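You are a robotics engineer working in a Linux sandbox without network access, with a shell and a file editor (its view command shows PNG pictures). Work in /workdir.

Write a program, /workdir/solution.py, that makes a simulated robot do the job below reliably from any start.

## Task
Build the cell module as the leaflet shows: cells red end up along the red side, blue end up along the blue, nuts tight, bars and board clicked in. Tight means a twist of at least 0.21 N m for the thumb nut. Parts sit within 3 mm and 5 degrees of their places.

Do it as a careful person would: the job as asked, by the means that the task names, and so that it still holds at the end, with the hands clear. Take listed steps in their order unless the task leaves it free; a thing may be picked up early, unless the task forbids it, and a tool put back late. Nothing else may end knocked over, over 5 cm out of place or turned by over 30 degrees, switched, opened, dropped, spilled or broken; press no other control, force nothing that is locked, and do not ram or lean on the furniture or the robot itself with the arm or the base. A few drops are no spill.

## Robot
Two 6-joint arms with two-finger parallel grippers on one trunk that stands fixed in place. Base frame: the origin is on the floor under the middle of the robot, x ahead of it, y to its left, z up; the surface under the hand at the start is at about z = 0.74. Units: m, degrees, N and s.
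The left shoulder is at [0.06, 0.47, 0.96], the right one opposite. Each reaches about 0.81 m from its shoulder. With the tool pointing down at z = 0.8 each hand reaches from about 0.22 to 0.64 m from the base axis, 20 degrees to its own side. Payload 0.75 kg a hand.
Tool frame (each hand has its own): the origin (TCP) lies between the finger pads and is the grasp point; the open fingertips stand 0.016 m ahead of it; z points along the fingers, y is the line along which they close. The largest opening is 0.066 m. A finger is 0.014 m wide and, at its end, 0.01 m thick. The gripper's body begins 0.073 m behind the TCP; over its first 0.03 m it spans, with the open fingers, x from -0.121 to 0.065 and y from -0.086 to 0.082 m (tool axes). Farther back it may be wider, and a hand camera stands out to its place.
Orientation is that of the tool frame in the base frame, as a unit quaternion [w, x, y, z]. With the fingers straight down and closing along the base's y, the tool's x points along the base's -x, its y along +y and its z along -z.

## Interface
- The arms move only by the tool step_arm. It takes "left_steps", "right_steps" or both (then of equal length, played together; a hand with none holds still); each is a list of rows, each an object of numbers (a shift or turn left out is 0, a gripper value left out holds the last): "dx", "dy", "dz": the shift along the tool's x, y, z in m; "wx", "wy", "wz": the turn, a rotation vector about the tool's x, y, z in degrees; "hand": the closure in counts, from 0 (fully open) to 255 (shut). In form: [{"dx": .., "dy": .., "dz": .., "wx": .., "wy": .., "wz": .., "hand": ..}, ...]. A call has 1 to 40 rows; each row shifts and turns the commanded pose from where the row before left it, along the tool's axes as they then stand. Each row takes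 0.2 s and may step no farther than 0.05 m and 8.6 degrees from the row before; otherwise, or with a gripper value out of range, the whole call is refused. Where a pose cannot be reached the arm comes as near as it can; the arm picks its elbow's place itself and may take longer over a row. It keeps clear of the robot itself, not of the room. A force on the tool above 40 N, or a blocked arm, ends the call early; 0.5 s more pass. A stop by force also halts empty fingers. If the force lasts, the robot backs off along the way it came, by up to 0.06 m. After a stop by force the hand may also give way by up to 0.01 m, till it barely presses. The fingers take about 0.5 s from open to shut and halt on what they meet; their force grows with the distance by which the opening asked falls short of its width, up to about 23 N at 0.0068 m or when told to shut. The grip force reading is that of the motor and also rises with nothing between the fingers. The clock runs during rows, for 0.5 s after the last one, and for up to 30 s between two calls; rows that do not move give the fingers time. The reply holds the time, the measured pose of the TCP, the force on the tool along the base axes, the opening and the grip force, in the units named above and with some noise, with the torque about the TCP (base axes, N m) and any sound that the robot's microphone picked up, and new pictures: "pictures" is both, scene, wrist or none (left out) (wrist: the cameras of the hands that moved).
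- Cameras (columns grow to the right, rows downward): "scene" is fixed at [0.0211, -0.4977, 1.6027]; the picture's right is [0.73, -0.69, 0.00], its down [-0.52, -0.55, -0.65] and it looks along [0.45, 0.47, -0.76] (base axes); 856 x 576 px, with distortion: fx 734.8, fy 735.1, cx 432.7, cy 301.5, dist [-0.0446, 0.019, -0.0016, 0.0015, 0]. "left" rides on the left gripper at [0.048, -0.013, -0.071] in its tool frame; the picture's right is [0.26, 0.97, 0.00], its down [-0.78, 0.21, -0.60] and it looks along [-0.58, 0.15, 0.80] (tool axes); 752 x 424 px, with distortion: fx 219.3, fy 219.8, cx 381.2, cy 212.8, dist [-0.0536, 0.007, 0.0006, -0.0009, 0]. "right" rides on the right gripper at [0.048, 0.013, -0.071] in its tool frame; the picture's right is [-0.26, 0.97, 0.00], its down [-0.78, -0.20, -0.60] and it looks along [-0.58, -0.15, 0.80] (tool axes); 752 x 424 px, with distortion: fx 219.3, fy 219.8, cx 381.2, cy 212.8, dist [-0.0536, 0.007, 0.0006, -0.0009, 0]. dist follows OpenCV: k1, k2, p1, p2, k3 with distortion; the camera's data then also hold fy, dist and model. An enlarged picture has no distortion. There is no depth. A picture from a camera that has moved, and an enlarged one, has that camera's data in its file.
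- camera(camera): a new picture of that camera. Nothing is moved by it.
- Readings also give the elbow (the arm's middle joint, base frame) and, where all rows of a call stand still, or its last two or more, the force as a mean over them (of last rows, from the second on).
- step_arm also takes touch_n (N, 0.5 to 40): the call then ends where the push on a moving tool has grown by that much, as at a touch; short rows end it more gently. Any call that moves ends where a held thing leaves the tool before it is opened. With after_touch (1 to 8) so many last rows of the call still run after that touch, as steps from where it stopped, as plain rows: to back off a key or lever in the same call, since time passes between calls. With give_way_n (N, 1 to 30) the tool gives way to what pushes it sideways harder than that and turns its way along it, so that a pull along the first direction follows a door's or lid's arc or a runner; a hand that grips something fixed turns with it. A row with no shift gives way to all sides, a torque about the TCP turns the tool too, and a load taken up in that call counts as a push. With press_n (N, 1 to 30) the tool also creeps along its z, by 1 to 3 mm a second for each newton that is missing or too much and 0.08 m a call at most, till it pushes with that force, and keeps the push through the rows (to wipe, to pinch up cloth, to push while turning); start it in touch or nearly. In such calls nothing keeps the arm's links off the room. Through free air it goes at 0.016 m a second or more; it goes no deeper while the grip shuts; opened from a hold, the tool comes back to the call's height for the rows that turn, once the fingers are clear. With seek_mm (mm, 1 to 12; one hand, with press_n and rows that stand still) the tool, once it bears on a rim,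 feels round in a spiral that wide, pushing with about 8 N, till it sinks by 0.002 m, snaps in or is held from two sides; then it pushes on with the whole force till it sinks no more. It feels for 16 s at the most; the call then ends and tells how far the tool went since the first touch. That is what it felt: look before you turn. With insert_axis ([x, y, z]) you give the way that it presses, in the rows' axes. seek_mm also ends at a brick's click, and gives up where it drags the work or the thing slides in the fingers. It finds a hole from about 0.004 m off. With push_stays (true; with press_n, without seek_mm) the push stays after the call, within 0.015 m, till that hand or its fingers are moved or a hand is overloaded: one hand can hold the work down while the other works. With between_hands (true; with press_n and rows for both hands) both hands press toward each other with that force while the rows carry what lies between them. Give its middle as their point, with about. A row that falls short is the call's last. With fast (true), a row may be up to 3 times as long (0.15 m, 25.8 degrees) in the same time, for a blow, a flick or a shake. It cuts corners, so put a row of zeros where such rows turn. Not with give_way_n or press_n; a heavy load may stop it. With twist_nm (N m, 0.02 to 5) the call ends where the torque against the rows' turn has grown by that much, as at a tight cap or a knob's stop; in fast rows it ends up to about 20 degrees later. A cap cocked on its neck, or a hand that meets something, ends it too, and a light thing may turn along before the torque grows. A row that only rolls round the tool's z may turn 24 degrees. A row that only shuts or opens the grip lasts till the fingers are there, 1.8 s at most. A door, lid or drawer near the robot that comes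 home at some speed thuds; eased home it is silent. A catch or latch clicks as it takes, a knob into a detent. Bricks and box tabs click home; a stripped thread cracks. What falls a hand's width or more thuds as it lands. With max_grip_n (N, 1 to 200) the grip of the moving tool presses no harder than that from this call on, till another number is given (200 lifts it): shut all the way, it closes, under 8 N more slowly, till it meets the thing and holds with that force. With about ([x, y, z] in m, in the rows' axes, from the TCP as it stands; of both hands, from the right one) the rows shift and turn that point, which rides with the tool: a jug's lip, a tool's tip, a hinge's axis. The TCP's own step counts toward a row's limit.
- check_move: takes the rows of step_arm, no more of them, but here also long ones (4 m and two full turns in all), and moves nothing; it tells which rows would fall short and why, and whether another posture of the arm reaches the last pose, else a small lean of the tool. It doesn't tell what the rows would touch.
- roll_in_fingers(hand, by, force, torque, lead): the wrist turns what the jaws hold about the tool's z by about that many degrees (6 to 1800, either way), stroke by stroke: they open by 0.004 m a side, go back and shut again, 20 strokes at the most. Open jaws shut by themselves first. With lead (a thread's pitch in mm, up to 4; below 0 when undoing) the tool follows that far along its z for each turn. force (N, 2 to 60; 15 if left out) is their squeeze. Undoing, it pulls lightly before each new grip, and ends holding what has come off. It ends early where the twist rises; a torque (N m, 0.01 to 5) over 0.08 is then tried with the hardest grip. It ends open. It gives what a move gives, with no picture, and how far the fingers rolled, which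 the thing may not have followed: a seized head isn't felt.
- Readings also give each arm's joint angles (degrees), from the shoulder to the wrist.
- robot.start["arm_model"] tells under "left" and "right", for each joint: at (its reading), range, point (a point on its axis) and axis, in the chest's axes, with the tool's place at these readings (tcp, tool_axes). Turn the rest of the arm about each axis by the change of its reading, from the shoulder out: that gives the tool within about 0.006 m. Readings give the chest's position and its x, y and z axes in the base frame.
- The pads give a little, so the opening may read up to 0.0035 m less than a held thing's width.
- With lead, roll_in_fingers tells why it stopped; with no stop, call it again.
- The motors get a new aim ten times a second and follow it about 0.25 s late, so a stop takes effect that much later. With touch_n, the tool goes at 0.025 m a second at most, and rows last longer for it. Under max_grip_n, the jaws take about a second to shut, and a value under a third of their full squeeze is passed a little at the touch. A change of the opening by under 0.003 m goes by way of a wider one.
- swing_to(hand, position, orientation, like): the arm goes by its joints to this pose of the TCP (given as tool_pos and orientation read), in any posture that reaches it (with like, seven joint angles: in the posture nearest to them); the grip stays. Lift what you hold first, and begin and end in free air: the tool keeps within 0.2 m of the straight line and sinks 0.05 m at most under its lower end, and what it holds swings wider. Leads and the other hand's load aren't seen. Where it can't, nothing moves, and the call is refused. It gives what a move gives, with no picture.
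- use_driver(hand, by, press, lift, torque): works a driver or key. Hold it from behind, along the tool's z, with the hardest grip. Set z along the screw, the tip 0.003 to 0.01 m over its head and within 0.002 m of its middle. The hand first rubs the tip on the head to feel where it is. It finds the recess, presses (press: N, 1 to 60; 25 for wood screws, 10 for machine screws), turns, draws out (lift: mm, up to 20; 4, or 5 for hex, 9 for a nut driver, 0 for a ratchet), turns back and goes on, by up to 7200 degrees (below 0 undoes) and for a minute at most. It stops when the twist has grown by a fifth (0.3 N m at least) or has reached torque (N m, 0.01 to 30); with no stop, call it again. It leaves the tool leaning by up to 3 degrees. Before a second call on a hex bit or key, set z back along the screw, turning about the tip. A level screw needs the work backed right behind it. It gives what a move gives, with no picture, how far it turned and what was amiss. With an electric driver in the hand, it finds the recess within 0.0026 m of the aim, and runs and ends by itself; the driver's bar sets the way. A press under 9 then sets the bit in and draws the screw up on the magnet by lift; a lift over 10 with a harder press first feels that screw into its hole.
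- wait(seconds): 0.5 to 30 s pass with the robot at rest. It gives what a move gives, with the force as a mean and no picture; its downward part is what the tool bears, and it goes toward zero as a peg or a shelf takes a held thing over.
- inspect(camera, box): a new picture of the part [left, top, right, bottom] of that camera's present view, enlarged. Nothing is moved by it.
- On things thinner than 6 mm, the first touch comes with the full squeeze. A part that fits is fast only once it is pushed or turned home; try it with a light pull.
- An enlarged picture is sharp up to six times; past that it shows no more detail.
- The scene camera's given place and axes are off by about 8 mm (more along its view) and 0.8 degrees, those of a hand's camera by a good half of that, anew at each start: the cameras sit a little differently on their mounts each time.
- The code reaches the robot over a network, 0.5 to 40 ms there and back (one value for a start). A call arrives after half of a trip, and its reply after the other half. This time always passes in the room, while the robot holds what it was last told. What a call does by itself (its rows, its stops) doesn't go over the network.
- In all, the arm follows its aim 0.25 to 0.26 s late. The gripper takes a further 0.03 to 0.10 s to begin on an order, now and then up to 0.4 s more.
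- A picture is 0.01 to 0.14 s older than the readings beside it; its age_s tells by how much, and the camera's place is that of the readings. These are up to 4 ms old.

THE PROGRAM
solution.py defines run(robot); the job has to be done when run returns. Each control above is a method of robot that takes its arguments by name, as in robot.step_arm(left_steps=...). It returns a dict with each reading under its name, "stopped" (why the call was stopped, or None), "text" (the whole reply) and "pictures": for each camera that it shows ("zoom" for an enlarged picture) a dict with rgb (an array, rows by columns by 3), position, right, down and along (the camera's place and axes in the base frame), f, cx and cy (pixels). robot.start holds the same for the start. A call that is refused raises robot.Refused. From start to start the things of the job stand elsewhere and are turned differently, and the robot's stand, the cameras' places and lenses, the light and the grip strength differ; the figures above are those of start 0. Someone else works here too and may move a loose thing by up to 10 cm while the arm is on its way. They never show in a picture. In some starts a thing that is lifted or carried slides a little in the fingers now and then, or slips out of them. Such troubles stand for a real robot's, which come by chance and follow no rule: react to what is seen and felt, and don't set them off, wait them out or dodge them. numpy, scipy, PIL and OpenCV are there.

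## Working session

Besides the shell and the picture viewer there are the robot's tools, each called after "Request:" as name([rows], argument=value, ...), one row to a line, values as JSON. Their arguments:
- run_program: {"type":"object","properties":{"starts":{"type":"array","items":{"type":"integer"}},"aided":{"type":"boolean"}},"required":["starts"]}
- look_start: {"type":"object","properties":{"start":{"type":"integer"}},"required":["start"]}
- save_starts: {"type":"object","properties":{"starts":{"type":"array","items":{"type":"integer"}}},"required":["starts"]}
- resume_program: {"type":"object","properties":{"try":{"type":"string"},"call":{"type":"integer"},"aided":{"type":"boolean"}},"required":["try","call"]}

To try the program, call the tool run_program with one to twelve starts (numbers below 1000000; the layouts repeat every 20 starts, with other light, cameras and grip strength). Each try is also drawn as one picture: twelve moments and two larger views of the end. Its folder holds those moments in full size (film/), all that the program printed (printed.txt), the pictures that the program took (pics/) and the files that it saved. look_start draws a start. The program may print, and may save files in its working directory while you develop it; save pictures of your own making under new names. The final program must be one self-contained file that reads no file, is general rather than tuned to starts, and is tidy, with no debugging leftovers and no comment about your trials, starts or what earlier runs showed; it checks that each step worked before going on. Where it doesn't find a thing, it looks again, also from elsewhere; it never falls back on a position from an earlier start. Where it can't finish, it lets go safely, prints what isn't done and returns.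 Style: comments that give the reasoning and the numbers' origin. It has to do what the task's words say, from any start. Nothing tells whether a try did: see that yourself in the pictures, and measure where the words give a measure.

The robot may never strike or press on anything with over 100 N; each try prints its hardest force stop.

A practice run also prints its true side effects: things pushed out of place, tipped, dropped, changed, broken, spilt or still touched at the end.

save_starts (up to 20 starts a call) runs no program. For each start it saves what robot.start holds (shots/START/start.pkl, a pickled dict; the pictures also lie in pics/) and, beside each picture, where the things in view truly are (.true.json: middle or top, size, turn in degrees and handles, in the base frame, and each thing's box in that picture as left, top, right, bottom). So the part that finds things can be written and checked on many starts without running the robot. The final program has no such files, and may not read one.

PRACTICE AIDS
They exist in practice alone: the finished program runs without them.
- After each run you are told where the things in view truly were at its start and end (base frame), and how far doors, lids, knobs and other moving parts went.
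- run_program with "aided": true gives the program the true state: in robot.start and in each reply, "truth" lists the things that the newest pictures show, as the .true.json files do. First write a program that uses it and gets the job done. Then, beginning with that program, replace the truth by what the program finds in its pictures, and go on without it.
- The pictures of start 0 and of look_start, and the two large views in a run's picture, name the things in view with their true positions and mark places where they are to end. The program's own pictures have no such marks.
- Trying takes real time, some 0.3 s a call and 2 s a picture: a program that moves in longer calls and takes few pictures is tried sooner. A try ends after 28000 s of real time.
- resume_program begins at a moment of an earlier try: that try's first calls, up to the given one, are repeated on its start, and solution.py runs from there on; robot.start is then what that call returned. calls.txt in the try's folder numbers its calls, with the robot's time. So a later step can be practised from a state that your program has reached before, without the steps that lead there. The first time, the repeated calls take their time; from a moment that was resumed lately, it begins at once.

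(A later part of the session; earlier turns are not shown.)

```bash
cd /workdir; cat src/p9_job.py | sed -n 1,400p
```

```text
# ---------------------------------------------------------------- the job

# Spots on a hand's own side (x, y), with the camera's distance and the hand's roll for each. The first
# set covers the work area; the second looks behind things and out to the table's edges.
SURVEY = ((0.37, 0.04, 0.36, 0), (0.6, 0.04, 0.36, 30), (0.57, 0.33, 0.35, -45), (0.38, 0.33, 0.36, -100),
          (0.28, 0.14, 0.3, -60), (0.45, 0.14, 0.3, 80))
FARTHER = ((0.3, 0.5, 0.34, 0), (0.55, 0.52, 0.34, 40), (0.7, 0.3, 0.32, 0), (0.68, 0.1, 0.3, -50),
           (0.5, 0.0, 0.28, -90), (0.5, 0.25, 0.28, 100))
# In mm: the top's upper face over the table, the height over it at which a nut meets the thread, and its pitch.
DECK, THREAD, LEAD = 80.9, 8, 1.25
# A stroke of three quarters of a turn: the jaws then shut across any offset that the last stroke
# had along them, so the nut stays on the wrist's axis and the module isn't walked over the table.
STROKE = 270 * DEG
# In N m. The task asks for 0.21 at the nut, and the wrist's reading includes up to 0.15 of friction.
# A weak grip may slip on the nut before TIGHT is read; a reading that stays over FIRM then has to do.
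TIGHT, FIRM = 0.4, 0.3
# The parts that click in, and where they are pressed.
CLICKING = {"red bar": "bar's back", "blue bar": "bar's back", "board": "board's edge"}


class Seat:
    """A part's place in the module: its pose on the holder, how far below its rim that lies (both
    given in mm), and the push in N that takes it home."""

    def __init__(self, kind, place, depth, force, rest=np.eye(4)):
        self.kind, self.local, self.rest = kind, shift(*np.array(place) * MM) @ rest, rest
        self.depth, self.force, self.part = depth * MM, force, None


def leaflet_steps():
    """The leaflet's steps, in order; the seats within one step may be filled in any order."""
    return {
        "cooling strip": [Seat("strip", (0, 0, 6), 14, 4)],
        "cells, red end up": [Seat("cell", (x, -SOCKETS_Y, 6), 14, 4) for x in SOCKETS_X],
        "cells, blue end up": [Seat("cell", (x, SOCKETS_Y, 6), 14, 4, FLIP) for x in SOCKETS_X],
        "top holder": [Seat("top", (0, 0, 68), 21, 6)],
        "nuts": [Seat("nut", (s * STUDS_X, 0, DECK + THREAD), 7.5, 4) for s in SIDES],
        "bars": [Seat("red bar", (0, -FRAMES_Y, DECK), 4.8, 18), Seat("blue bar", (0, FRAMES_Y, DECK), 4.8, 18)],
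        "board": [Seat("board", (0, 0, 89), 10, 18)],
    }


class Job:
    def __init__(self, robot):
        self.robot, self.world, self.steps = robot, Map(), leaflet_steps()
        self.arms = [Arm(robot, self.world, side) for side in ("left", "right")]
        self.arms[0].other, self.arms[1].other = self.arms[::-1]
        self.to_do, self.clues, self.shunned, self.missing = list(self.steps), [], [], 0

    @property
    def holder(self):
        if self.world.lacks("holder"):
            raise Trouble("the black holder isn't to be seen")
        return self.world.parts("holder")[0]

    def loose(self, kind):
        return [part for part in self.world.parts(kind) if part.parent is None]

    def filled(self, kinds):
        return [seat for step in self.steps.values() for seat in step if seat.part and seat.kind in kinds]

    def snaps(self):
        return sum(arm.snaps for arm in self.arms)

    def note(self, *words):
        pass

    def show(self, view):
        pass

    # ------------------------------------------------------------ looking

    def look(self, arm):
        view = arm.view()
        self.world.study(view)
        return view

    def look_at(self, arm, spot, distance, roll):
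        """Bring a camera over a spot on the table, if the arm can. Returns whether it did."""
        tool = arm.viewpoint(np.array([*spot[:2], TABLE]), distance, roll * arm.outward * DEG)
        if tool is None or clearance(Solid(hand_shape(66), tool), self.world.parts("leaflet")) < 0.01:
            return False
        arm.travel(tool, 0, hand=None if arm.held else WIDEST)
        return True

    def nearest_arm(self, spot):
        return self.arms[int(spot[1] < 0)]

    def survey(self):
        """Each hand maps its half of the table, which also calibrates its arm and camera."""
        for arm in self.arms[::-1]:
            for n, (x, y, distance, roll) in enumerate(SURVEY):
                if self.look_at(arm, (x, arm.outward * y), distance, roll):
                    view = arm.view()
                    if n in (0, 3):
                        arm.find_mount(view)
                    self.world.study(view)
        # What only one picture has shown may be a look-alike, such as a part that is printed on the leaflet.
        for part in self.world.parts():
            arm = self.nearest_arm(part.middle)
            for roll in (0, 70):
                if part.kind in CARRIED and part.sightings < 2 and self.look_at(arm, part.middle, 0.33, roll):
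                    self.look(arm)
            if part.kind in CARRIED and part.sightings < 2 and part in self.world.parts():
                self.note("phantom", part.kind, part.middle)
                self.world.remove(part)

    def lacking(self):
        return sum(self.world.lacks(kind) for kind in SHAPES if kind != "leaflet")

    def search(self):
        """Look for what the map lacks: first where it was last known to be, then all over the table."""
        views = [(self.nearest_arm(spot), spot, 0.33, roll) for spot in self.clues for roll in (0, 80, -80)]
        arms = self.arms if self.clues and self.clues[0][1] > 0 else self.arms[::-1]
        for places in (SURVEY, FARTHER):
            views += [(arm, (x, arm.outward * y), distance, roll) for arm in arms for x, y, distance, roll in places]
        self.clues, examined = [], []
        for arm, spot, distance, roll in views:
            if self.lacking() and self.look_at(arm, spot, distance, roll):
                view = self.look(arm)
                for kind in filter(self.world.lacks, CARRIED):
                    self.examine(view, kind, examined)
        self.missing = self.lacking()
        self.note("searched", [kind for kind in SHAPES if self.world.lacks(kind)])

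    def examine(self, view, kind, examined):
        """One picture can't tell how a fallen part lies, so what looks like one is viewed from three
        sides, each some 22 degrees off the upright."""
        score, where, _ = self.world.best_guess([view], kind)
        if score < 1.15:
            return
        spot = apply(where, SHAPES[kind].middle)
        if sum(norm(spot - other) < 0.04 for other in examined) > 1:
            return
        examined.append(spot)
        arm, views = self.nearest_arm(spot), [view]
        ahead = rz(np.arctan2(*(spot - arm.shoulder)[1::-1]))
        for offset, roll in (((-0.02, 0.11, 0), 0), ((-0.02, -0.11, 0), 0), ((-0.1, 0, 0), 75)):
            if self.look_at(arm, spot + ahead @ offset, 0.28, roll):
                views.append(self.look(arm))
        score, where, doubt = self.world.best_guess(views[-3:], kind, spot)
        if score > 1.35 and self.world.lacks(kind):
            self.world.enter(views[-1], kind, where, doubt / 9)
            self.world.tumbled.add(kind)
            self.note("recognised", kind, score)

    def watch(self, arm):
        """Look at the held part and at what lies under it on the table. Returns the view."""
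        view = self.look(arm)
        if self.world.verdicts.get(arm.held) != THERE:
            self.find_held(view, arm)
        return view

    def find_held(self, view, arm):
        """A held part that doesn't show where it was has slid or swung in the fingers, so it is sought
        farther afield. Returns whether it was found."""
        doubt = self.world.doubt.copy()
        for slide, pivot in ((5 * MM, 10 * DEG), (9 * MM, 30 * DEG)):
            self.loosen_held(arm, slide, pivot)
            if self.world.locate(view, arm.held, strict=True) == THERE:
                self.note("slid", gap(arm.held.local, inv(arm.grasp.local)))
                return True
            self.world.doubt = doubt.copy()
        self.note("held part not found")
        return False

    def spot_held(self, looker, holder):
        """Look at a held part up in the air, with either hand's camera. Returns whether it showed."""
        view = looker.view()
        found = self.world.locate(view, holder.held) == THERE
        found = found or holder.held.kind == "cell" and self.find_held(view, holder)
        self.show(view)
        return found

    def check_module(self, arm):
        """If the last picture didn't show the module where the map has it, find it anew from above."""
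        bodies = [self.holder] + [seat.part for seat in self.filled(["top"])]
        verdicts = [self.world.verdicts.get(part, UNSEEN) for part in bodies]
        members = [part for part, verdict in self.world.verdicts.items() if verdict == THERE and part.parent in bodies]
        if THERE in verdicts or max(verdicts) == UNSEEN or len(members) > 2 * (GONE in verdicts):
            return
        for slide, roll in itertools.product((0.008, 0.025, 0.06), (0, 70)):
            if self.look_at(arm, self.holder.middle, 0.36, roll) and self.world.seek(arm.view(), bodies[-1], slide):
                self.look(arm)
                break
        raise Trouble("the module wasn't where it had been seen")

    # ------------------------------------------------------------ taking and leaving

    def approach(self, arm, part, way, opening):
        """Look at a part before the hand comes nearer: it may have been moved, or another put beside it."""
        where = part.middle
        self.look(arm)
        if part not in self.world.parts():
            self.clues.append(where)
            raise Trouble(f"the {part.kind} was no longer where it had been seen")
        if not clearance(Solid(hand_shape(round(opening / MM) - 4), part.pose @ way), self.world.solids(but=[part])):
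            raise Trouble(f"there was no room for the fingers beside the {part.kind}")

    def take(self, arm, part, station, grasp):
        tool = station.best(arm, grasp)[1]
        opening, way = grasp.opening(tool, station.where, True), inv(part.pose) @ tool
        arm.travel(tool, 0.11, hand=WIDEST)
        self.approach(arm, part, way, opening)
        arm.descend(part.pose @ way, 0.036, 0.11, hand=opening)
        self.approach(arm, part, way, opening)
        arm.descend(part.pose @ way, 0.008, 0.036, pace=0.008)
        arm.descend(part.pose @ way, 0, 0.008, pace=0.004)
        if norm(gap(arm.tool.pose, part.pose @ way)[:3]) > 3 * MM:
            arm.glide(part.pose @ way, pace=0.004)
        try:
            self.close_on(arm, part, grasp, opening)
        except Trouble:
            self.lose(part)
            raise
        arm.descend(arm.tool.pose, 0.03, 0, pace=0.008)
        self.watch(arm)

    def close_on(self, arm, part, grasp, opening):
        """The jaws centre the part and square it up; along the pads it stays where it was."""
        ideal, pinch = inv(grasp.local), shift(*grasp.pinch)
        off = min((gap(inv(arm.tool.pose) @ part.pose @ same @ pinch, ideal @ pinch) for same in alike(part.kind)),
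                  key=norm)
        arm.grip(0)
        self.note("took", part.kind, off, arm.opening)
        if not arm.grips(grasp.width):
            arm.grip(opening)
            raise Trouble(f"the {part.kind} wasn't between the fingers")
        arm.held, arm.grasp, arm.fumbled = part, grasp, False
        self.world.tumbled.discard(part.kind)
        local = nudged(ideal @ pinch, off * (1, 0, 1, 0, 1, 0)) @ inv(pinch)
        self.world.attach(part, arm.tool, local, np.zeros((6, 6)))
        self.loosen_held(arm, 1.2 * MM, 2.5 * DEG)

    def loosen_held(self, arm, slide, pivot):
        """A held part can slide along the pads and pivot between them; it gives little in other ways."""
        lever = carry(arm.held.local[:3, 3] - PINCH)
        twist = 0.8 if arm.held.kind.endswith("bar") else 0.15
        doubt = spread(slide, 0.15 * slide, slide, 0.15 * pivot, pivot, twist * pivot)
        self.world.loosen(arm.held, lever @ doubt @ lever.T)

    def let_go(self, arm, parent, where, doubt):
        """Leave the held part at a pose in the parent's frame."""
        arm.relax()
        part, arm.held = arm.held, None
        arm.grip(arm.grasp.width + 5.5 * MM)
        self.world.attach(part, parent, where, doubt)
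        return part

    def set_down(self, arm, station):
        part = arm.held
        where = station.best(arm, arm.grasp)[1] @ part.local
        arm.travel(where @ inv(part.local), 0.075)
        self.loosen_held(arm, MM, 2 * DEG)
        if not self.world.bare(self.watch(arm), Solid(part.shape, where)):
            self.shunned.append(where[:3, 3])
            raise Trouble(f"something lay where the {part.kind} was to be put down")
        arm.descend(where @ inv(part.local), 6 * MM, 0.075)
        arm.sink(where @ inv(part.local), 2)
        where[:2, 3] += (part.middle - apply(where, part.shape.middle))[:2]
        self.let_go(arm, None, where, flat_doubt(2 * MM, 2 * DEG))
        arm.descend(arm.tool.pose, 0.035, 0, pace=0.008)
        self.look(arm)

    def clear_away(self, part):
        """Take up a part in any way at all, to put it where there is more room and reach."""
        source = Station(part.kind, part.pose, self.world.solids(but=[part]), picking=True)
        cost, arm, grasp = choose(self.arms, [source])
        self.shunned.append(part.middle)
        self.note("clear", part.kind, cost, part.middle)
        if cost < np.inf:
            return self.take(arm, part, source, grasp)
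        try:
            self.rake(part)
        finally:
            if part in self.world.parts():
                self.lose(part)

    def rakings(self, part):
        """Costs and moves by which a part can be pushed over the table, to more room and nearer an arm."""
        others = self.world.solids(but=[part])
        room = min(clearance(part, others), 3 * MM)
        for angle in np.arange(0, 360, 20) * DEG:
            rooms = []
            for move in np.outer((0.02, 0.04, 0.06, 0.08), rz(angle)[:, 0]):
                rooms.append(clearance(Solid(part.shape, shift(*move) @ part.pose), others, 0.03))
                end = part.middle + move
                if rooms[-1] < room or end[0] < min(part.middle[0], 0.3):
                    break
                if len(rooms) > 1 and rooms[1] > 0:
                    far = norm((end - self.nearest_arm(end).shoulder)[:2])
                    yield 80 * max(far - 0.5, 0) + 80 * max(abs(end[1]) - 0.45, 0) - 200 * np.mean(rooms), move

    def rake(self, part):
        """Where no grasp is to be had, put the shut fingertips down behind a part and push it along."""
        solids, skin, best = self.world.solids(), apply(part.pose, part.shape.skin), (np.inf,)
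        for gain, move in sorted(self.rakings(part), key=first):
            for back, rise in itertools.product((0.016, 0.028, 0.044), (1.5 * MM, 7 * MM, 17 * MM)):
                level = max(skin[:, 2].min(), TABLE) + rise
                if gain + 100 * back < best[0] - 2 and level < skin[:, 2].max() - 2 * MM:
                    start = part.middle + (((skin - part.middle) @ unit(move)).min() - back) * unit(move)
                    station, stroke = Station("point", shift(*start[:2], level), solids), move + back * unit(move)
                    cost, arm, grasp = choose(self.arms, [station])
                    if cost < np.inf:
                        tool = station.best(arm, grasp)[1]
                        hand = Solid(hand_shape(0), shift(*stroke) @ tool)
                        cost += arm.strain(hand.pose) if clearance(hand, self.world.solids(but=[part])) else np.inf
                        best = min(best, (gain + 100 * back + cost / 2, arm, tool, stroke), key=first)
        if best[0] == np.inf:
            raise Trouble(f"the {part.kind} lies where no hand can get at it")
        _, arm, tool, stroke = best
        way = inv(part.pose) @ tool
        self.note("shove", part.kind, arm.side, tool[2, 2], part.middle, tool[:3, 3], stroke)
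        arm.travel(tool, 0.09, hand=WIDEST)
        self.approach(arm, part, way, 4 * MM)
        arm.descend(part.pose @ way, 0.008, 0.09, hand=0)
        arm.descend(part.pose @ way, 0, 0.008, pace=0.004)
        arm.glide(shift(*stroke) @ part.pose @ way, pace=0.004, free=False)
        arm.descend(shift(*-0.01 * unit(stroke)) @ arm.tool.pose, 0.04, 0, pace=0.006)
        part.local = shift(*stroke / 2) @ part.local

    def lay_aside(self, arm, target=None):
        """Put the held part down: upright if it can stand and the hand can manage that, else on its side,
        and at the worst as it hangs in the fingers. It goes within reach of the hand that will bring it to
        its seat or, where it has to be turned over for that, of the other."""
        part, hanging = arm.held, pose(DOWN) @ arm.held.local
        rests = [rest for rest, _, _ in RESTS[part.kind][part.kind == "board":]]
        rests.append(shift(z=max(-apply(hanging, part.shape.points)[:, 2].min(), 0.018)) @ hanging)
        seater = target and choose(self.arms, [target])[1]
        for rest in rests:
            heirs = [seater if rest[2, 2] * target.where[2, 2] > 0.9 else seater.other] if seater else self.arms
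            spots = {spot: least([arm], [spot], arm.grasp) + 2 * min(least(heirs, [spot]), 20)
                     + 20 * min(norm(spot.where[:3, 3] - heir.shoulder) for heir in heirs)
                     for spot in self.spots(part, rest)}
            for spot in sorted(spots, key=spots.get):
                if spot.best(arm, arm.grasp)[0] < np.inf:
                    return self.set_down(arm, spot)
        raise Trouble(f"there is no room to put the {part.kind} down")

    def hand_over(self, giver, grasp, offer, way):
        """Turn a part over: the other hand takes it from another side."""
        taker, part = giver.other, giver.held
        way, opening = giver.grasp.local @ way, min(grasp.width + 0.012, WIDEST)
        giver.travel(offer, 0)
        self.loosen_held(giver, MM, 2 * DEG)
        self.spot_held(giver, giver)
        if giver.slid():
            return
        taker.parked = False
        taker.swing(part.pose @ way @ shift(z=-STANDOFF), hand=WIDEST)
        # A cell may swing far between the pads, so it has to be seen; other parts are held more squarely.
        giver.offering, seen = True, part.kind != "cell"
        try:
            for back, last in ((0.04, False), (0.01, True)):
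                seen |= self.spot_held(taker, giver)
                if giver.slid() or last and not seen:
                    raise Trouble(f"the {part.kind} didn't hang as it should in the other hand")
                taker.glide(part.pose @ way @ shift(z=-back), pace=0.008, hand=opening)
            taker.glide(part.pose @ way, pace=0.004)
            self.close_on(taker, part, grasp, opening)
        finally:
            # Whichever hand is left without the part draws back, before the other moves.
            giver.offering, giver.fumbled, idle = False, not taker.held, giver if taker.held else taker
            idle.held = None
            idle.grip(idle.opening + 0.009)
            idle.glide(idle.tool.pose @ shift(z=-0.05), pace=0.01, free=False)
            idle.park()

    def insert(self, arm, seat, station):
        """Steer the held part into its seat by sight; where it lands on the rim, lift it and aim anew."""
        part, planned, allowance = arm.held, arm.held.local, np.zeros(2)
        local = inv(self.holder.pose) @ station.best(arm, arm.grasp)[1] @ planned

        def aim(aside=0):
            return self.holder.pose @ shift(*allowance + aside) @ local @ inv(part.local)

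        def misfit():
            offset = gap(part.pose @ inv(seat.rest), self.holder.pose @ local @ inv(seat.rest))
            return both(self.holder.pose[:3, :3].T) @ offset

        # A cell is lined up above the others, and keeps 3 mm off the last one and off the strip's pad.
        cell, low = seat.kind == "cell", seat.depth + 0.014
        aside = 3 * MM * cell * np.array([1, np.sign(seat.local[1, 3])])
        heights = (CELL_LENGTH + 0.022, CELL_LENGTH + 0.007, low) if cell else (seat.depth + 0.04, low)
        arm.travel(aim(aside), heights[0])
        self.loosen_held(arm, MM, 2 * DEG)
        self.watch(arm)
        self.check_module(arm)
        if arm.slid(planned):
            return
        for start, to in itertools.pairwise(heights):
            arm.descend(aim(aside), to, start)
        for _ in range(8):
            self.watch(arm)
            arm.descend(aim(), seat.depth + 6 * MM, low, pace=0.004)
            self.note("above", misfit())
            self.misfit = misfit
            snaps = arm.snaps
```

```bash
cd /workdir; cat src/p9_job.py | sed -n 400,800p
```

```text
            snaps = arm.snaps
            height = arm.sink(aim(), seat.force, seat.depth)
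            self.misfit = None
            self.note("sunk", misfit(), arm.snaps - snaps)
            if arm.snaps > snaps:
                break
            arm.relax()
            self.world.loosen(self.holder, flat_doubt(MM, 0.7 * DEG))
            self.loosen_held(arm, 0.7 * MM, 2 * DEG)
            self.watch(arm)
            self.note("seen", misfit())
            if -5 * MM < misfit()[2] < min(3 * MM, seat.depth / 3):
                break
            # Friction makes the hand stray the same way in each descent.
            allowance[:] = np.clip(allowance - 0.3 * misfit()[:2], -1.5 * MM, 1.5 * MM)
            arm.descend(aim(), low + 0.01, height, pace=0.004)
            arm.descend(aim(), low, low + 0.01, pace=0.004)
        else:
            raise Trouble(f"the {seat.kind} wouldn't go in")
        seat.part = self.let_go(arm, self.holder, local, spread(*[0.5 * MM] * 3, DEG, DEG, 0.5 * DEG))
        arm.descend(arm.tool.pose, 0.035, 0, pace=0.008)
        self.look(arm)
        self.note("left", misfit(), "verdict", self.world.verdicts.get(part), self.snaps())
        self.confirm(arm, seat)

    def confirm(self, arm, seat):
        """A part that the last picture doesn't show in its seat is looked for there from other sides,
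        and counts as lost if that seat is seen to be empty."""
        part, verdicts = seat.part, [self.world.verdicts.get(seat.part, UNSEEN)]
        for roll in (0, 70, -70):
            if THERE not in verdicts and self.look_at(arm, part.middle, 0.33, roll):
                self.look(arm)
                self.check_module(arm)
                verdicts.append(self.world.verdicts.get(part, UNSEEN))
        if THERE not in verdicts and GONE in verdicts:
            self.lose(part)
            seat.part = None
            raise Trouble(f"the {seat.kind} didn't stay in its seat")

    def lose(self, part):
        self.clues.append(part.middle)
        self.world.tumbled.add(part.kind)
        self.world.remove(part)

    def press(self, seat):
        """Press a part home with fingers that hold nothing; a hand that grips it easily tears the catch open."""
        part = seat.part
        station = Station(CLICKING[seat.kind], part.pose, self.world.solids(but=[part]), seating=True)
        cost, arm, grasp = choose(self.arms, [station])
        if cost == np.inf:
            raise Trouble(f"no hand can press on the {seat.kind}")
        way = inv(part.pose) @ station.best(arm, grasp)[1]
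        arm.travel(part.pose @ way, 0.04, hand=WIDEST)
        self.look(arm)
        self.check_module(arm)
        arm.descend(part.pose @ way, 0.008, 0.04, pace=0.006, hand=grasp.width)
        height = arm.sink(part.pose @ way, seat.force)
        arm.descend(arm.tool.pose, 0.035, 0, pace=0.006)
        self.note("pressed", seat.kind, arm.side, grasp.tilt, grasp.width, height, self.snaps())

    # ------------------------------------------------------------ the nuts

    def loosen_module(self, pivot, slide, spin):
        lever = carry(self.holder.pose[:3, 3] - pivot)
        self.world.loosen(self.holder, lever @ spread(slide, slide, 0, 0, 0, spin) @ lever.T)

    def draw_near(self, seat):
        """A nut needs an upright hand. Where neither reaches so far, pull the module nearer by that stud."""
        def pinch():
            return apply(self.holder.pose, (seat.local[0, 3], 0, 0.095))

        arm = min(self.arms, key=lambda arm: norm((pinch() - arm.chain.foot()[:3, 3])[:2]))
        away = (pinch() - arm.chain.foot()[:3, 3]) * (1, 1, 0)
        # An upright hand reaches 0.59 m at the studs' height, and works well up to 0.02 m short of that.
        if norm(away) < 0.578:
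            return
        for tilt in np.arange(8, 41, 4) * DEG:
            way = hand_pose((0, 0, 0), np.arctan2(away[1], away[0]), tilt) @ shift(*-PINCH)
            if arm.strain(shift(*pinch()) @ way) < 1:
                break
        arm.travel(shift(*pinch()) @ way, 0.06, hand=0.045)
        self.look(arm)
        arm.descend(shift(*pinch()) @ way, 0, 0.06, pace=0.008)
        arm.grip(0)
        before = apply(arm.tool.pose, PINCH)
        arm.glide(shift(*-(norm(away) - 0.565) * unit(away)) @ arm.tool.pose, pace=0.003, free=False)
        arm.relax()
        # The module's drag pulls the soft arm aside, so it counts where the hand got to.
        moved = (apply(arm.tool.pose, PINCH) - before) * (1, 1, 0)
        self.holder.correct(np.r_[moved, 0, 0, 0])
        self.loosen_module(pinch(), 5 * MM, 0.3 * DEG * norm(moved) / MM)
        self.note("drawn", arm.opening, moved)
        arm.grip(0.045)
        arm.descend(arm.tool.pose, 0.09, 0)
        self.look(arm)

    def slack(self, nut):
        """How far a nut still stands over the top."""
        return nut.local[2, 3] - DECK * MM

    def screw(self, seat, leave=None):
        """Turn a nut down till it leaves no more than so much slack or, without that, till it is tight."""
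        self.draw_near(seat)
        nut, grasp = seat.part, grasps("nut")[0]
        cost, arm, _ = choose(self.arms, [Station("nut", nut.pose, [], seating=True)], grasp)
        if cost == np.inf:
            raise Trouble("no hand can stand upright over a nut")

        def over(spot, wrist):
            # 3 mm higher than on the table, so that the fingertips clear the bars' frames.
            tool = shift(*spot[:2], nut.pose[2, 3] + 3 * MM) @ grasp.local
            return tool @ pose(rz(wrist - arm.solve(tool)[5]))

        # The camera tells the nut's height best with the top in the same picture.
        inward = self.holder.pose @ seat.local @ pose(rz(np.pi * (seat.local[0, 3] > 0))) @ grasp.local
        inward, opening = np.clip(arm.solve(inward)[5], -STROKE / 2, STROKE / 2), grasp.width + 0.012
        arm.travel(over(nut.middle, inward), 0.04, hand=opening)
        self.look(arm)
        self.check_module(arm)
        arm.descend(over(nut.middle, inward), 0.012, 0.04, pace=0.008)
        anchor = None
        for _ in range(16):
            self.look(arm)
            self.note("slack", self.slack(nut) / MM, self.holder.pose[:3, 3], yaw_of(self.holder.pose) / DEG)
            if leave is not None and self.slack(nut) < leave:
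                return
            arm.roll(-STROKE / 2 - arm.chain.q[5], 22 * DEG)
            # The place of the first grip is surer than the camera, unless the module has crept since.
            spot = nut.middle
            if anchor is not None:
                spot += np.clip((arm.chain.tool_at(anchor) @ arm.tool.local)[:3, 3] - spot, -1.2 * MM, 1.2 * MM)
            base = over(spot, -STROKE / 2)
            arm.descend(base, 0, arm.height_over(base), pace=0.004)
            arm.grip(0)
            anchor = arm.chain.q if anchor is None else anchor
            self.note("grip", arm.opening, gap(arm.tool.pose, base))
            if not arm.grips(grasp.width):
                arm.grip(opening)
                raise Trouble("the nut wasn't between the fingers")
            begin = arm.chain.q[5]
            tight = self.stroke(arm, base, near=self.slack(nut) < 2 * MM and leave is None)
            nut.correct(np.r_[0, 0, -LEAD * MM * (arm.chain.q[5] - begin) / (2 * np.pi), 0, 0, 0])
            self.world.loosen(nut, spread(0, 0, 0.5 * MM, 0, 0, 0))
            self.loosen_module(nut.pose[:3, 3], MM, (4 if tight else 1) * DEG)
            arm.relax()
            arm.grip(opening)
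            arm.descend(arm.tool.pose, 0.013, 0, pace=0.006)
            arm.roll(inward - arm.chain.q[5], 22 * DEG)
            if tight:
                self.look(arm)
                self.note("done", self.slack(nut) / MM, self.holder.pose[:3, 3], yaw_of(self.holder.pose) / DEG)
                # The camera tells the slack to about a millimetre.
                if self.slack(nut) < 2 * MM:
                    return
                raise Trouble("a nut jammed on its way down")
        raise Trouble("a nut wouldn't run down")

    def stroke(self, arm, base, near):
        """Turn the gripped nut by one stroke. While it runs free, that goes in one sweep, under a light
        push that starts the thread; after that in short steps, reading the twist. Returns whether it is tight."""
        if not near:
            arm.push(base, 3)
            if not arm.roll(STROKE, 15 * DEG, 0.15):
                return False
        height, firm = arm.height_over(base), 0
        while arm.chain.q[5] < STROKE / 2:
            arm.roll((8 if arm.twist() < 0.18 else 3) * DEG, 4.1 * DEG)
            self.note("  ", arm.chain.q[5] / DEG, arm.twist())
            firm += arm.twist() > FIRM
            # Pads that slip on the nut also let the hand sink, and it must stay over the bars' frames.
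            sunk = height - arm.height_over(base) > 2.5 * MM
            if arm.twist() > TIGHT or firm > 20 or sunk:
                self.note("firm", firm, height, arm.height_over(base))
                return arm.twist() > TIGHT or firm > 2
        return False

    # ------------------------------------------------------------ routes

    def target(self, seat):
        solids = self.world.solids(but=[arm.held for arm in self.arms])
        return Station(seat.kind, self.holder.pose @ seat.local, solids, seat.depth + 0.012, seating=True)

    def spots(self, part, rest):
        """Stations in the middle of the table at which a part can be left with room all round it."""
        others, points = self.world.solids(but=[part]), apply(rest, part.shape.points)
        outline = np.array([(x, y, 0.01) for x, y in itertools.product(*np.linspace(points.min(0), points.max(0), 4).T[:2])])
        places = np.array(list(itertools.product(np.arange(0.34, 0.57, 0.03), np.arange(-0.45, 0.46, 0.03), [TABLE])))
        upright = part.kind in ROUND and abs(rest[2, 2]) > 0.9
        for yaw in [0] if upright else np.arange(0, 360 if part.kind == "top" else 180, 30) * DEG:
            covered = (places[:, None] + outline @ rz(yaw).T).reshape(-1, 3)
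            room = np.min([solid.distance(covered) for solid in others]
                          + [norm((covered - spot)[:, :2], axis=1) for spot in self.shunned], 0)
            for place in places[room.reshape(len(places), -1).min(1) > 0.03]:
                yield Station(part.kind, pose(rz(yaw), place) @ rest, others)

    def by_way_of_table(self, part, seat, target, arms, before=(), only=None):
        """Cost, arm, grasp and first spot of the best way to the seat with a stop on the table, or else
        with two, for these arms and the stations that they serve first."""
        # The board can't stand by itself.
        spots = list(self.spots(part, seat.rest)) if part.kind != "board" else []
        for station, arm, grasp in itertools.product(before, arms, grasps(part.kind)):
            station.best(arm, grasp)
        best = best_stop(arms, before, spots, target, only)
        for last in sorted(spots, key=lambda spot: least(self.arms, [spot, target]))[:12:4]:
            onward = choose(self.arms, [last, target])[0] + DETOUR
            if best[0] == np.inf and onward < np.inf:
                cost, *way = best_stop(arms, before, spots, last, only)
                best = (cost + onward, *way)
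        return best

    def takings(self, giver, giving, target):
        """The grasps with which the other hand may take a part over, with the cost from there on, best first."""
        ideal, listed = choose(self.arms, [target])[0], []
        for grasp in grasps(target.kind):
            if (target.where @ grasp.local)[2, 2] < -0.8:
                by_table = np.inf if target.kind == "board" else ideal + DETOUR + 1
                listed.append((grasp.cost + min(target.best(giver.other, grasp)[0], by_table), grasp))
        return ((cost, grasp) for cost, grasp in sorted(listed, key=first) if cost < np.inf and passes(giving, grasp))

    def by_way_of_hands(self, source, target, giver):
        """Cost, arm and grasp of the best way to take up a part that the other hand has to take over."""
        best, rest = (np.inf, None, None), choose(self.arms, [target])[0] + 2 * DETOUR
        for bound, _, grasp in sorted(choices([giver], [source], None), key=first):
            cost = grasp.cost + source.best(giver, grasp)[0] if bound + rest < best[0] else np.inf
            if cost + rest < best[0]:
                onward = next(self.takings(giver, grasp, target), [np.inf])[0]
                best = min(best, (cost + onward + 2 * DETOUR, giver, grasp), key=first)
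        return best

    def obstacle(self, target):
        """A loose part that has fallen onto the module, or that keeps the hands from this seat."""
        loose = [part for kind in CARRIED for part in self.loose(kind)]
        for part in loose:
            if (np.abs(apply(inv(self.holder.pose), part.middle)[:2]) < (0.085, 0.045)).all():
                return part
        if choose(self.arms, [target])[0] == np.inf:
            return min(loose, key=lambda part: norm(part.middle - target.where[:3, 3]), default=None)

    def fetch(self, seat):
        """Take up the loose part that is the easiest to bring to this seat."""
        if seat.kind == "nut":
            self.draw_near(seat)
        target = self.target(seat)
        if obstacle := self.obstacle(target):
            return self.clear_away(obstacle)
        sources = {part: Station(part.kind, part.pose, self.world.solids(but=[part]), picking=True)
                   for part in self.loose(seat.kind)}
        parts = sorted(sources, key=lambda part: least(self.arms, [sources[part]]))
        upness = {part: part.pose[:3, 2] @ target.where[:3, 2] for part in parts}
        nearest = sorted(parts, key=lambda part: least(self.arms, [sources[part], target]))
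        routes = [choose(self.arms, [sources[part], target]) + (part,) for part in nearest[:3]]
        for n, part in enumerate([part for part in parts if upness[part] > 0.3][:3]):
            if min(map(first, routes)) > choose(self.arms, [target])[0] + DETOUR + 2 + 10 * n:
                routes.append(self.by_way_of_table(part, seat, target, self.arms, [sources[part]])[:3] + (part,))
        for part in [part for part in parts if upness[part] < 0.98][:3]:
            routes += [self.by_way_of_hands(sources[part], target, arm) + (part,) for arm in self.arms]
        cost, arm, grasp, part = min(routes, key=first, default=(np.inf, None, None, None))
        if not parts:
            raise Trouble(f"no {seat.kind} is to be seen")
        if cost == np.inf:
            return self.clear_away(parts[0])
        self.note("fetch", seat.kind, arm.side, grasp.tilt, "cost", cost, part.middle)
        self.take(arm, part, sources[part], grasp)

    def deliver(self, arm, seat):
        """Bring the held part one leg nearer to its seat."""
        target, detour = self.target(seat), (np.inf,)
        cost = choose([arm], [target], arm.grasp)[0]
        if cost > choose(self.arms, [target])[0] + DETOUR and (target.where @ arm.grasp.local)[2, 2] < -0.5:
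            detour = self.by_way_of_table(arm.held, seat, target, [arm], only=arm.grasp)
        self.note("deliver", arm.side, arm.grasp.tilt, cost, detour[0])
        if detour[0] < cost:
            return self.set_down(arm, detour[3])
        if cost < np.inf:
            return self.insert(arm, seat, target)
        # A part that hangs badly, or that the other hand has just failed to take, is taken up afresh.
        for _, grasp in () if arm.slid() or arm.fumbled else self.takings(arm, arm.grasp, target):
            cost, offer, way = meeting(arm, grasp)
            if cost < np.inf:
                return self.hand_over(arm, grasp, offer, way)
        self.lay_aside(arm, target)

    # ------------------------------------------------------------ the whole of it

    def recover(self):
        """After a trouble: forget what has fallen from a hand, and lift the hands clear."""
        for arm in self.arms:
            if arm.held:
                arm.grip(0)
                if arm.empty():
                    self.lose(arm.held)
                    arm.held = None
            arm.rise()

    def persist(self, action, *arguments, tries=5):
        """Do something, and after a trouble recover and do it again."""
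        for attempt in range(tries):
            try:
                if attempt:
                    self.recover()
                return action(*arguments)
            except (Trouble, self.robot.Refused) as trouble:
                self.note("TROUBLE", trouble)
                last = trouble
                for arm in self.arms:
                    arm.mishaps.append(arm.tool.pose)
        raise Trouble(str(last))

    def advance(self, seat):
        for arm in self.arms:
            if arm.held:
                return self.deliver(arm, seat) if arm.held.kind == seat.kind else self.lay_aside(arm)
        self.missing = min(self.missing, self.lacking())
        if self.lacking() > self.missing or not self.loose(seat.kind):
            self.search()
        self.fetch(seat)

    def fill(self, seat):
        """A part takes five legs at the most; the others are for one that slips on the way."""
        for arm in self.arms:
            arm.mishaps.clear()
        for _ in range(20):
            if seat.part:
                return
            self.mark()
            self.persist(self.advance, seat)
        raise Trouble(f"the {seat.kind} didn't get to its seat")

    def mark(self):
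        pass

    def click_in(self, seat):
        """Each of these parts has to have snapped once more than it has popped. While the count is
        short, they are pressed, the latest first and most often."""
        self.fill(seat)
        filled = self.filled(CLICKING)
        for suspect in ([seat] * 2 + filled[::-1]) * 3:
            if self.snaps() < len(filled):
                self.mark()
                self.persist(self.press, suspect)
        if self.snaps() < len(filled):
            raise Trouble(f"the {seat.kind} wouldn't stay clicked in")

    def fasten(self, one, other):
        """One nut alone would tip the top up at the far stud, so the first is left a turn short till the
        second is tight. Tightening either adds to the load on both; the last pass proves it."""
        for seat, leave in ((one, 1.3 * MM), (other, None), (one, None), (other, None)):
            self.fill(seat)
            self.mark()
            self.persist(self.screw, seat, leave)

    def build(self):
        self.persist(self.survey)
        while self.to_do:
            seats = self.steps[self.to_do[0]]
            if seats[0].kind == "nut":
                self.fasten(*seats)
            for seat in seats:
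                (self.click_in if seat.kind in CLICKING else self.fill)(seat)
            self.to_do.pop(0)

    def put_away(self):
        """Leave on the table whatever a hand still holds, and take both hands out of the way."""
        self.recover()
        for arm in self.arms:
            if arm.held:
                self.lay_aside(arm)
        for arm in self.arms:
            arm.park()


def run(robot):
    job = Job(robot)
    for stage in (job.build, functools.partial(job.persist, job.put_away)):
        try:
            stage()
        except Trouble as trouble:
            print(f"Stopped: {trouble}.")
    print("Not done: " + "; ".join(job.to_do) + "." if job.to_do else "The module is built.")
```

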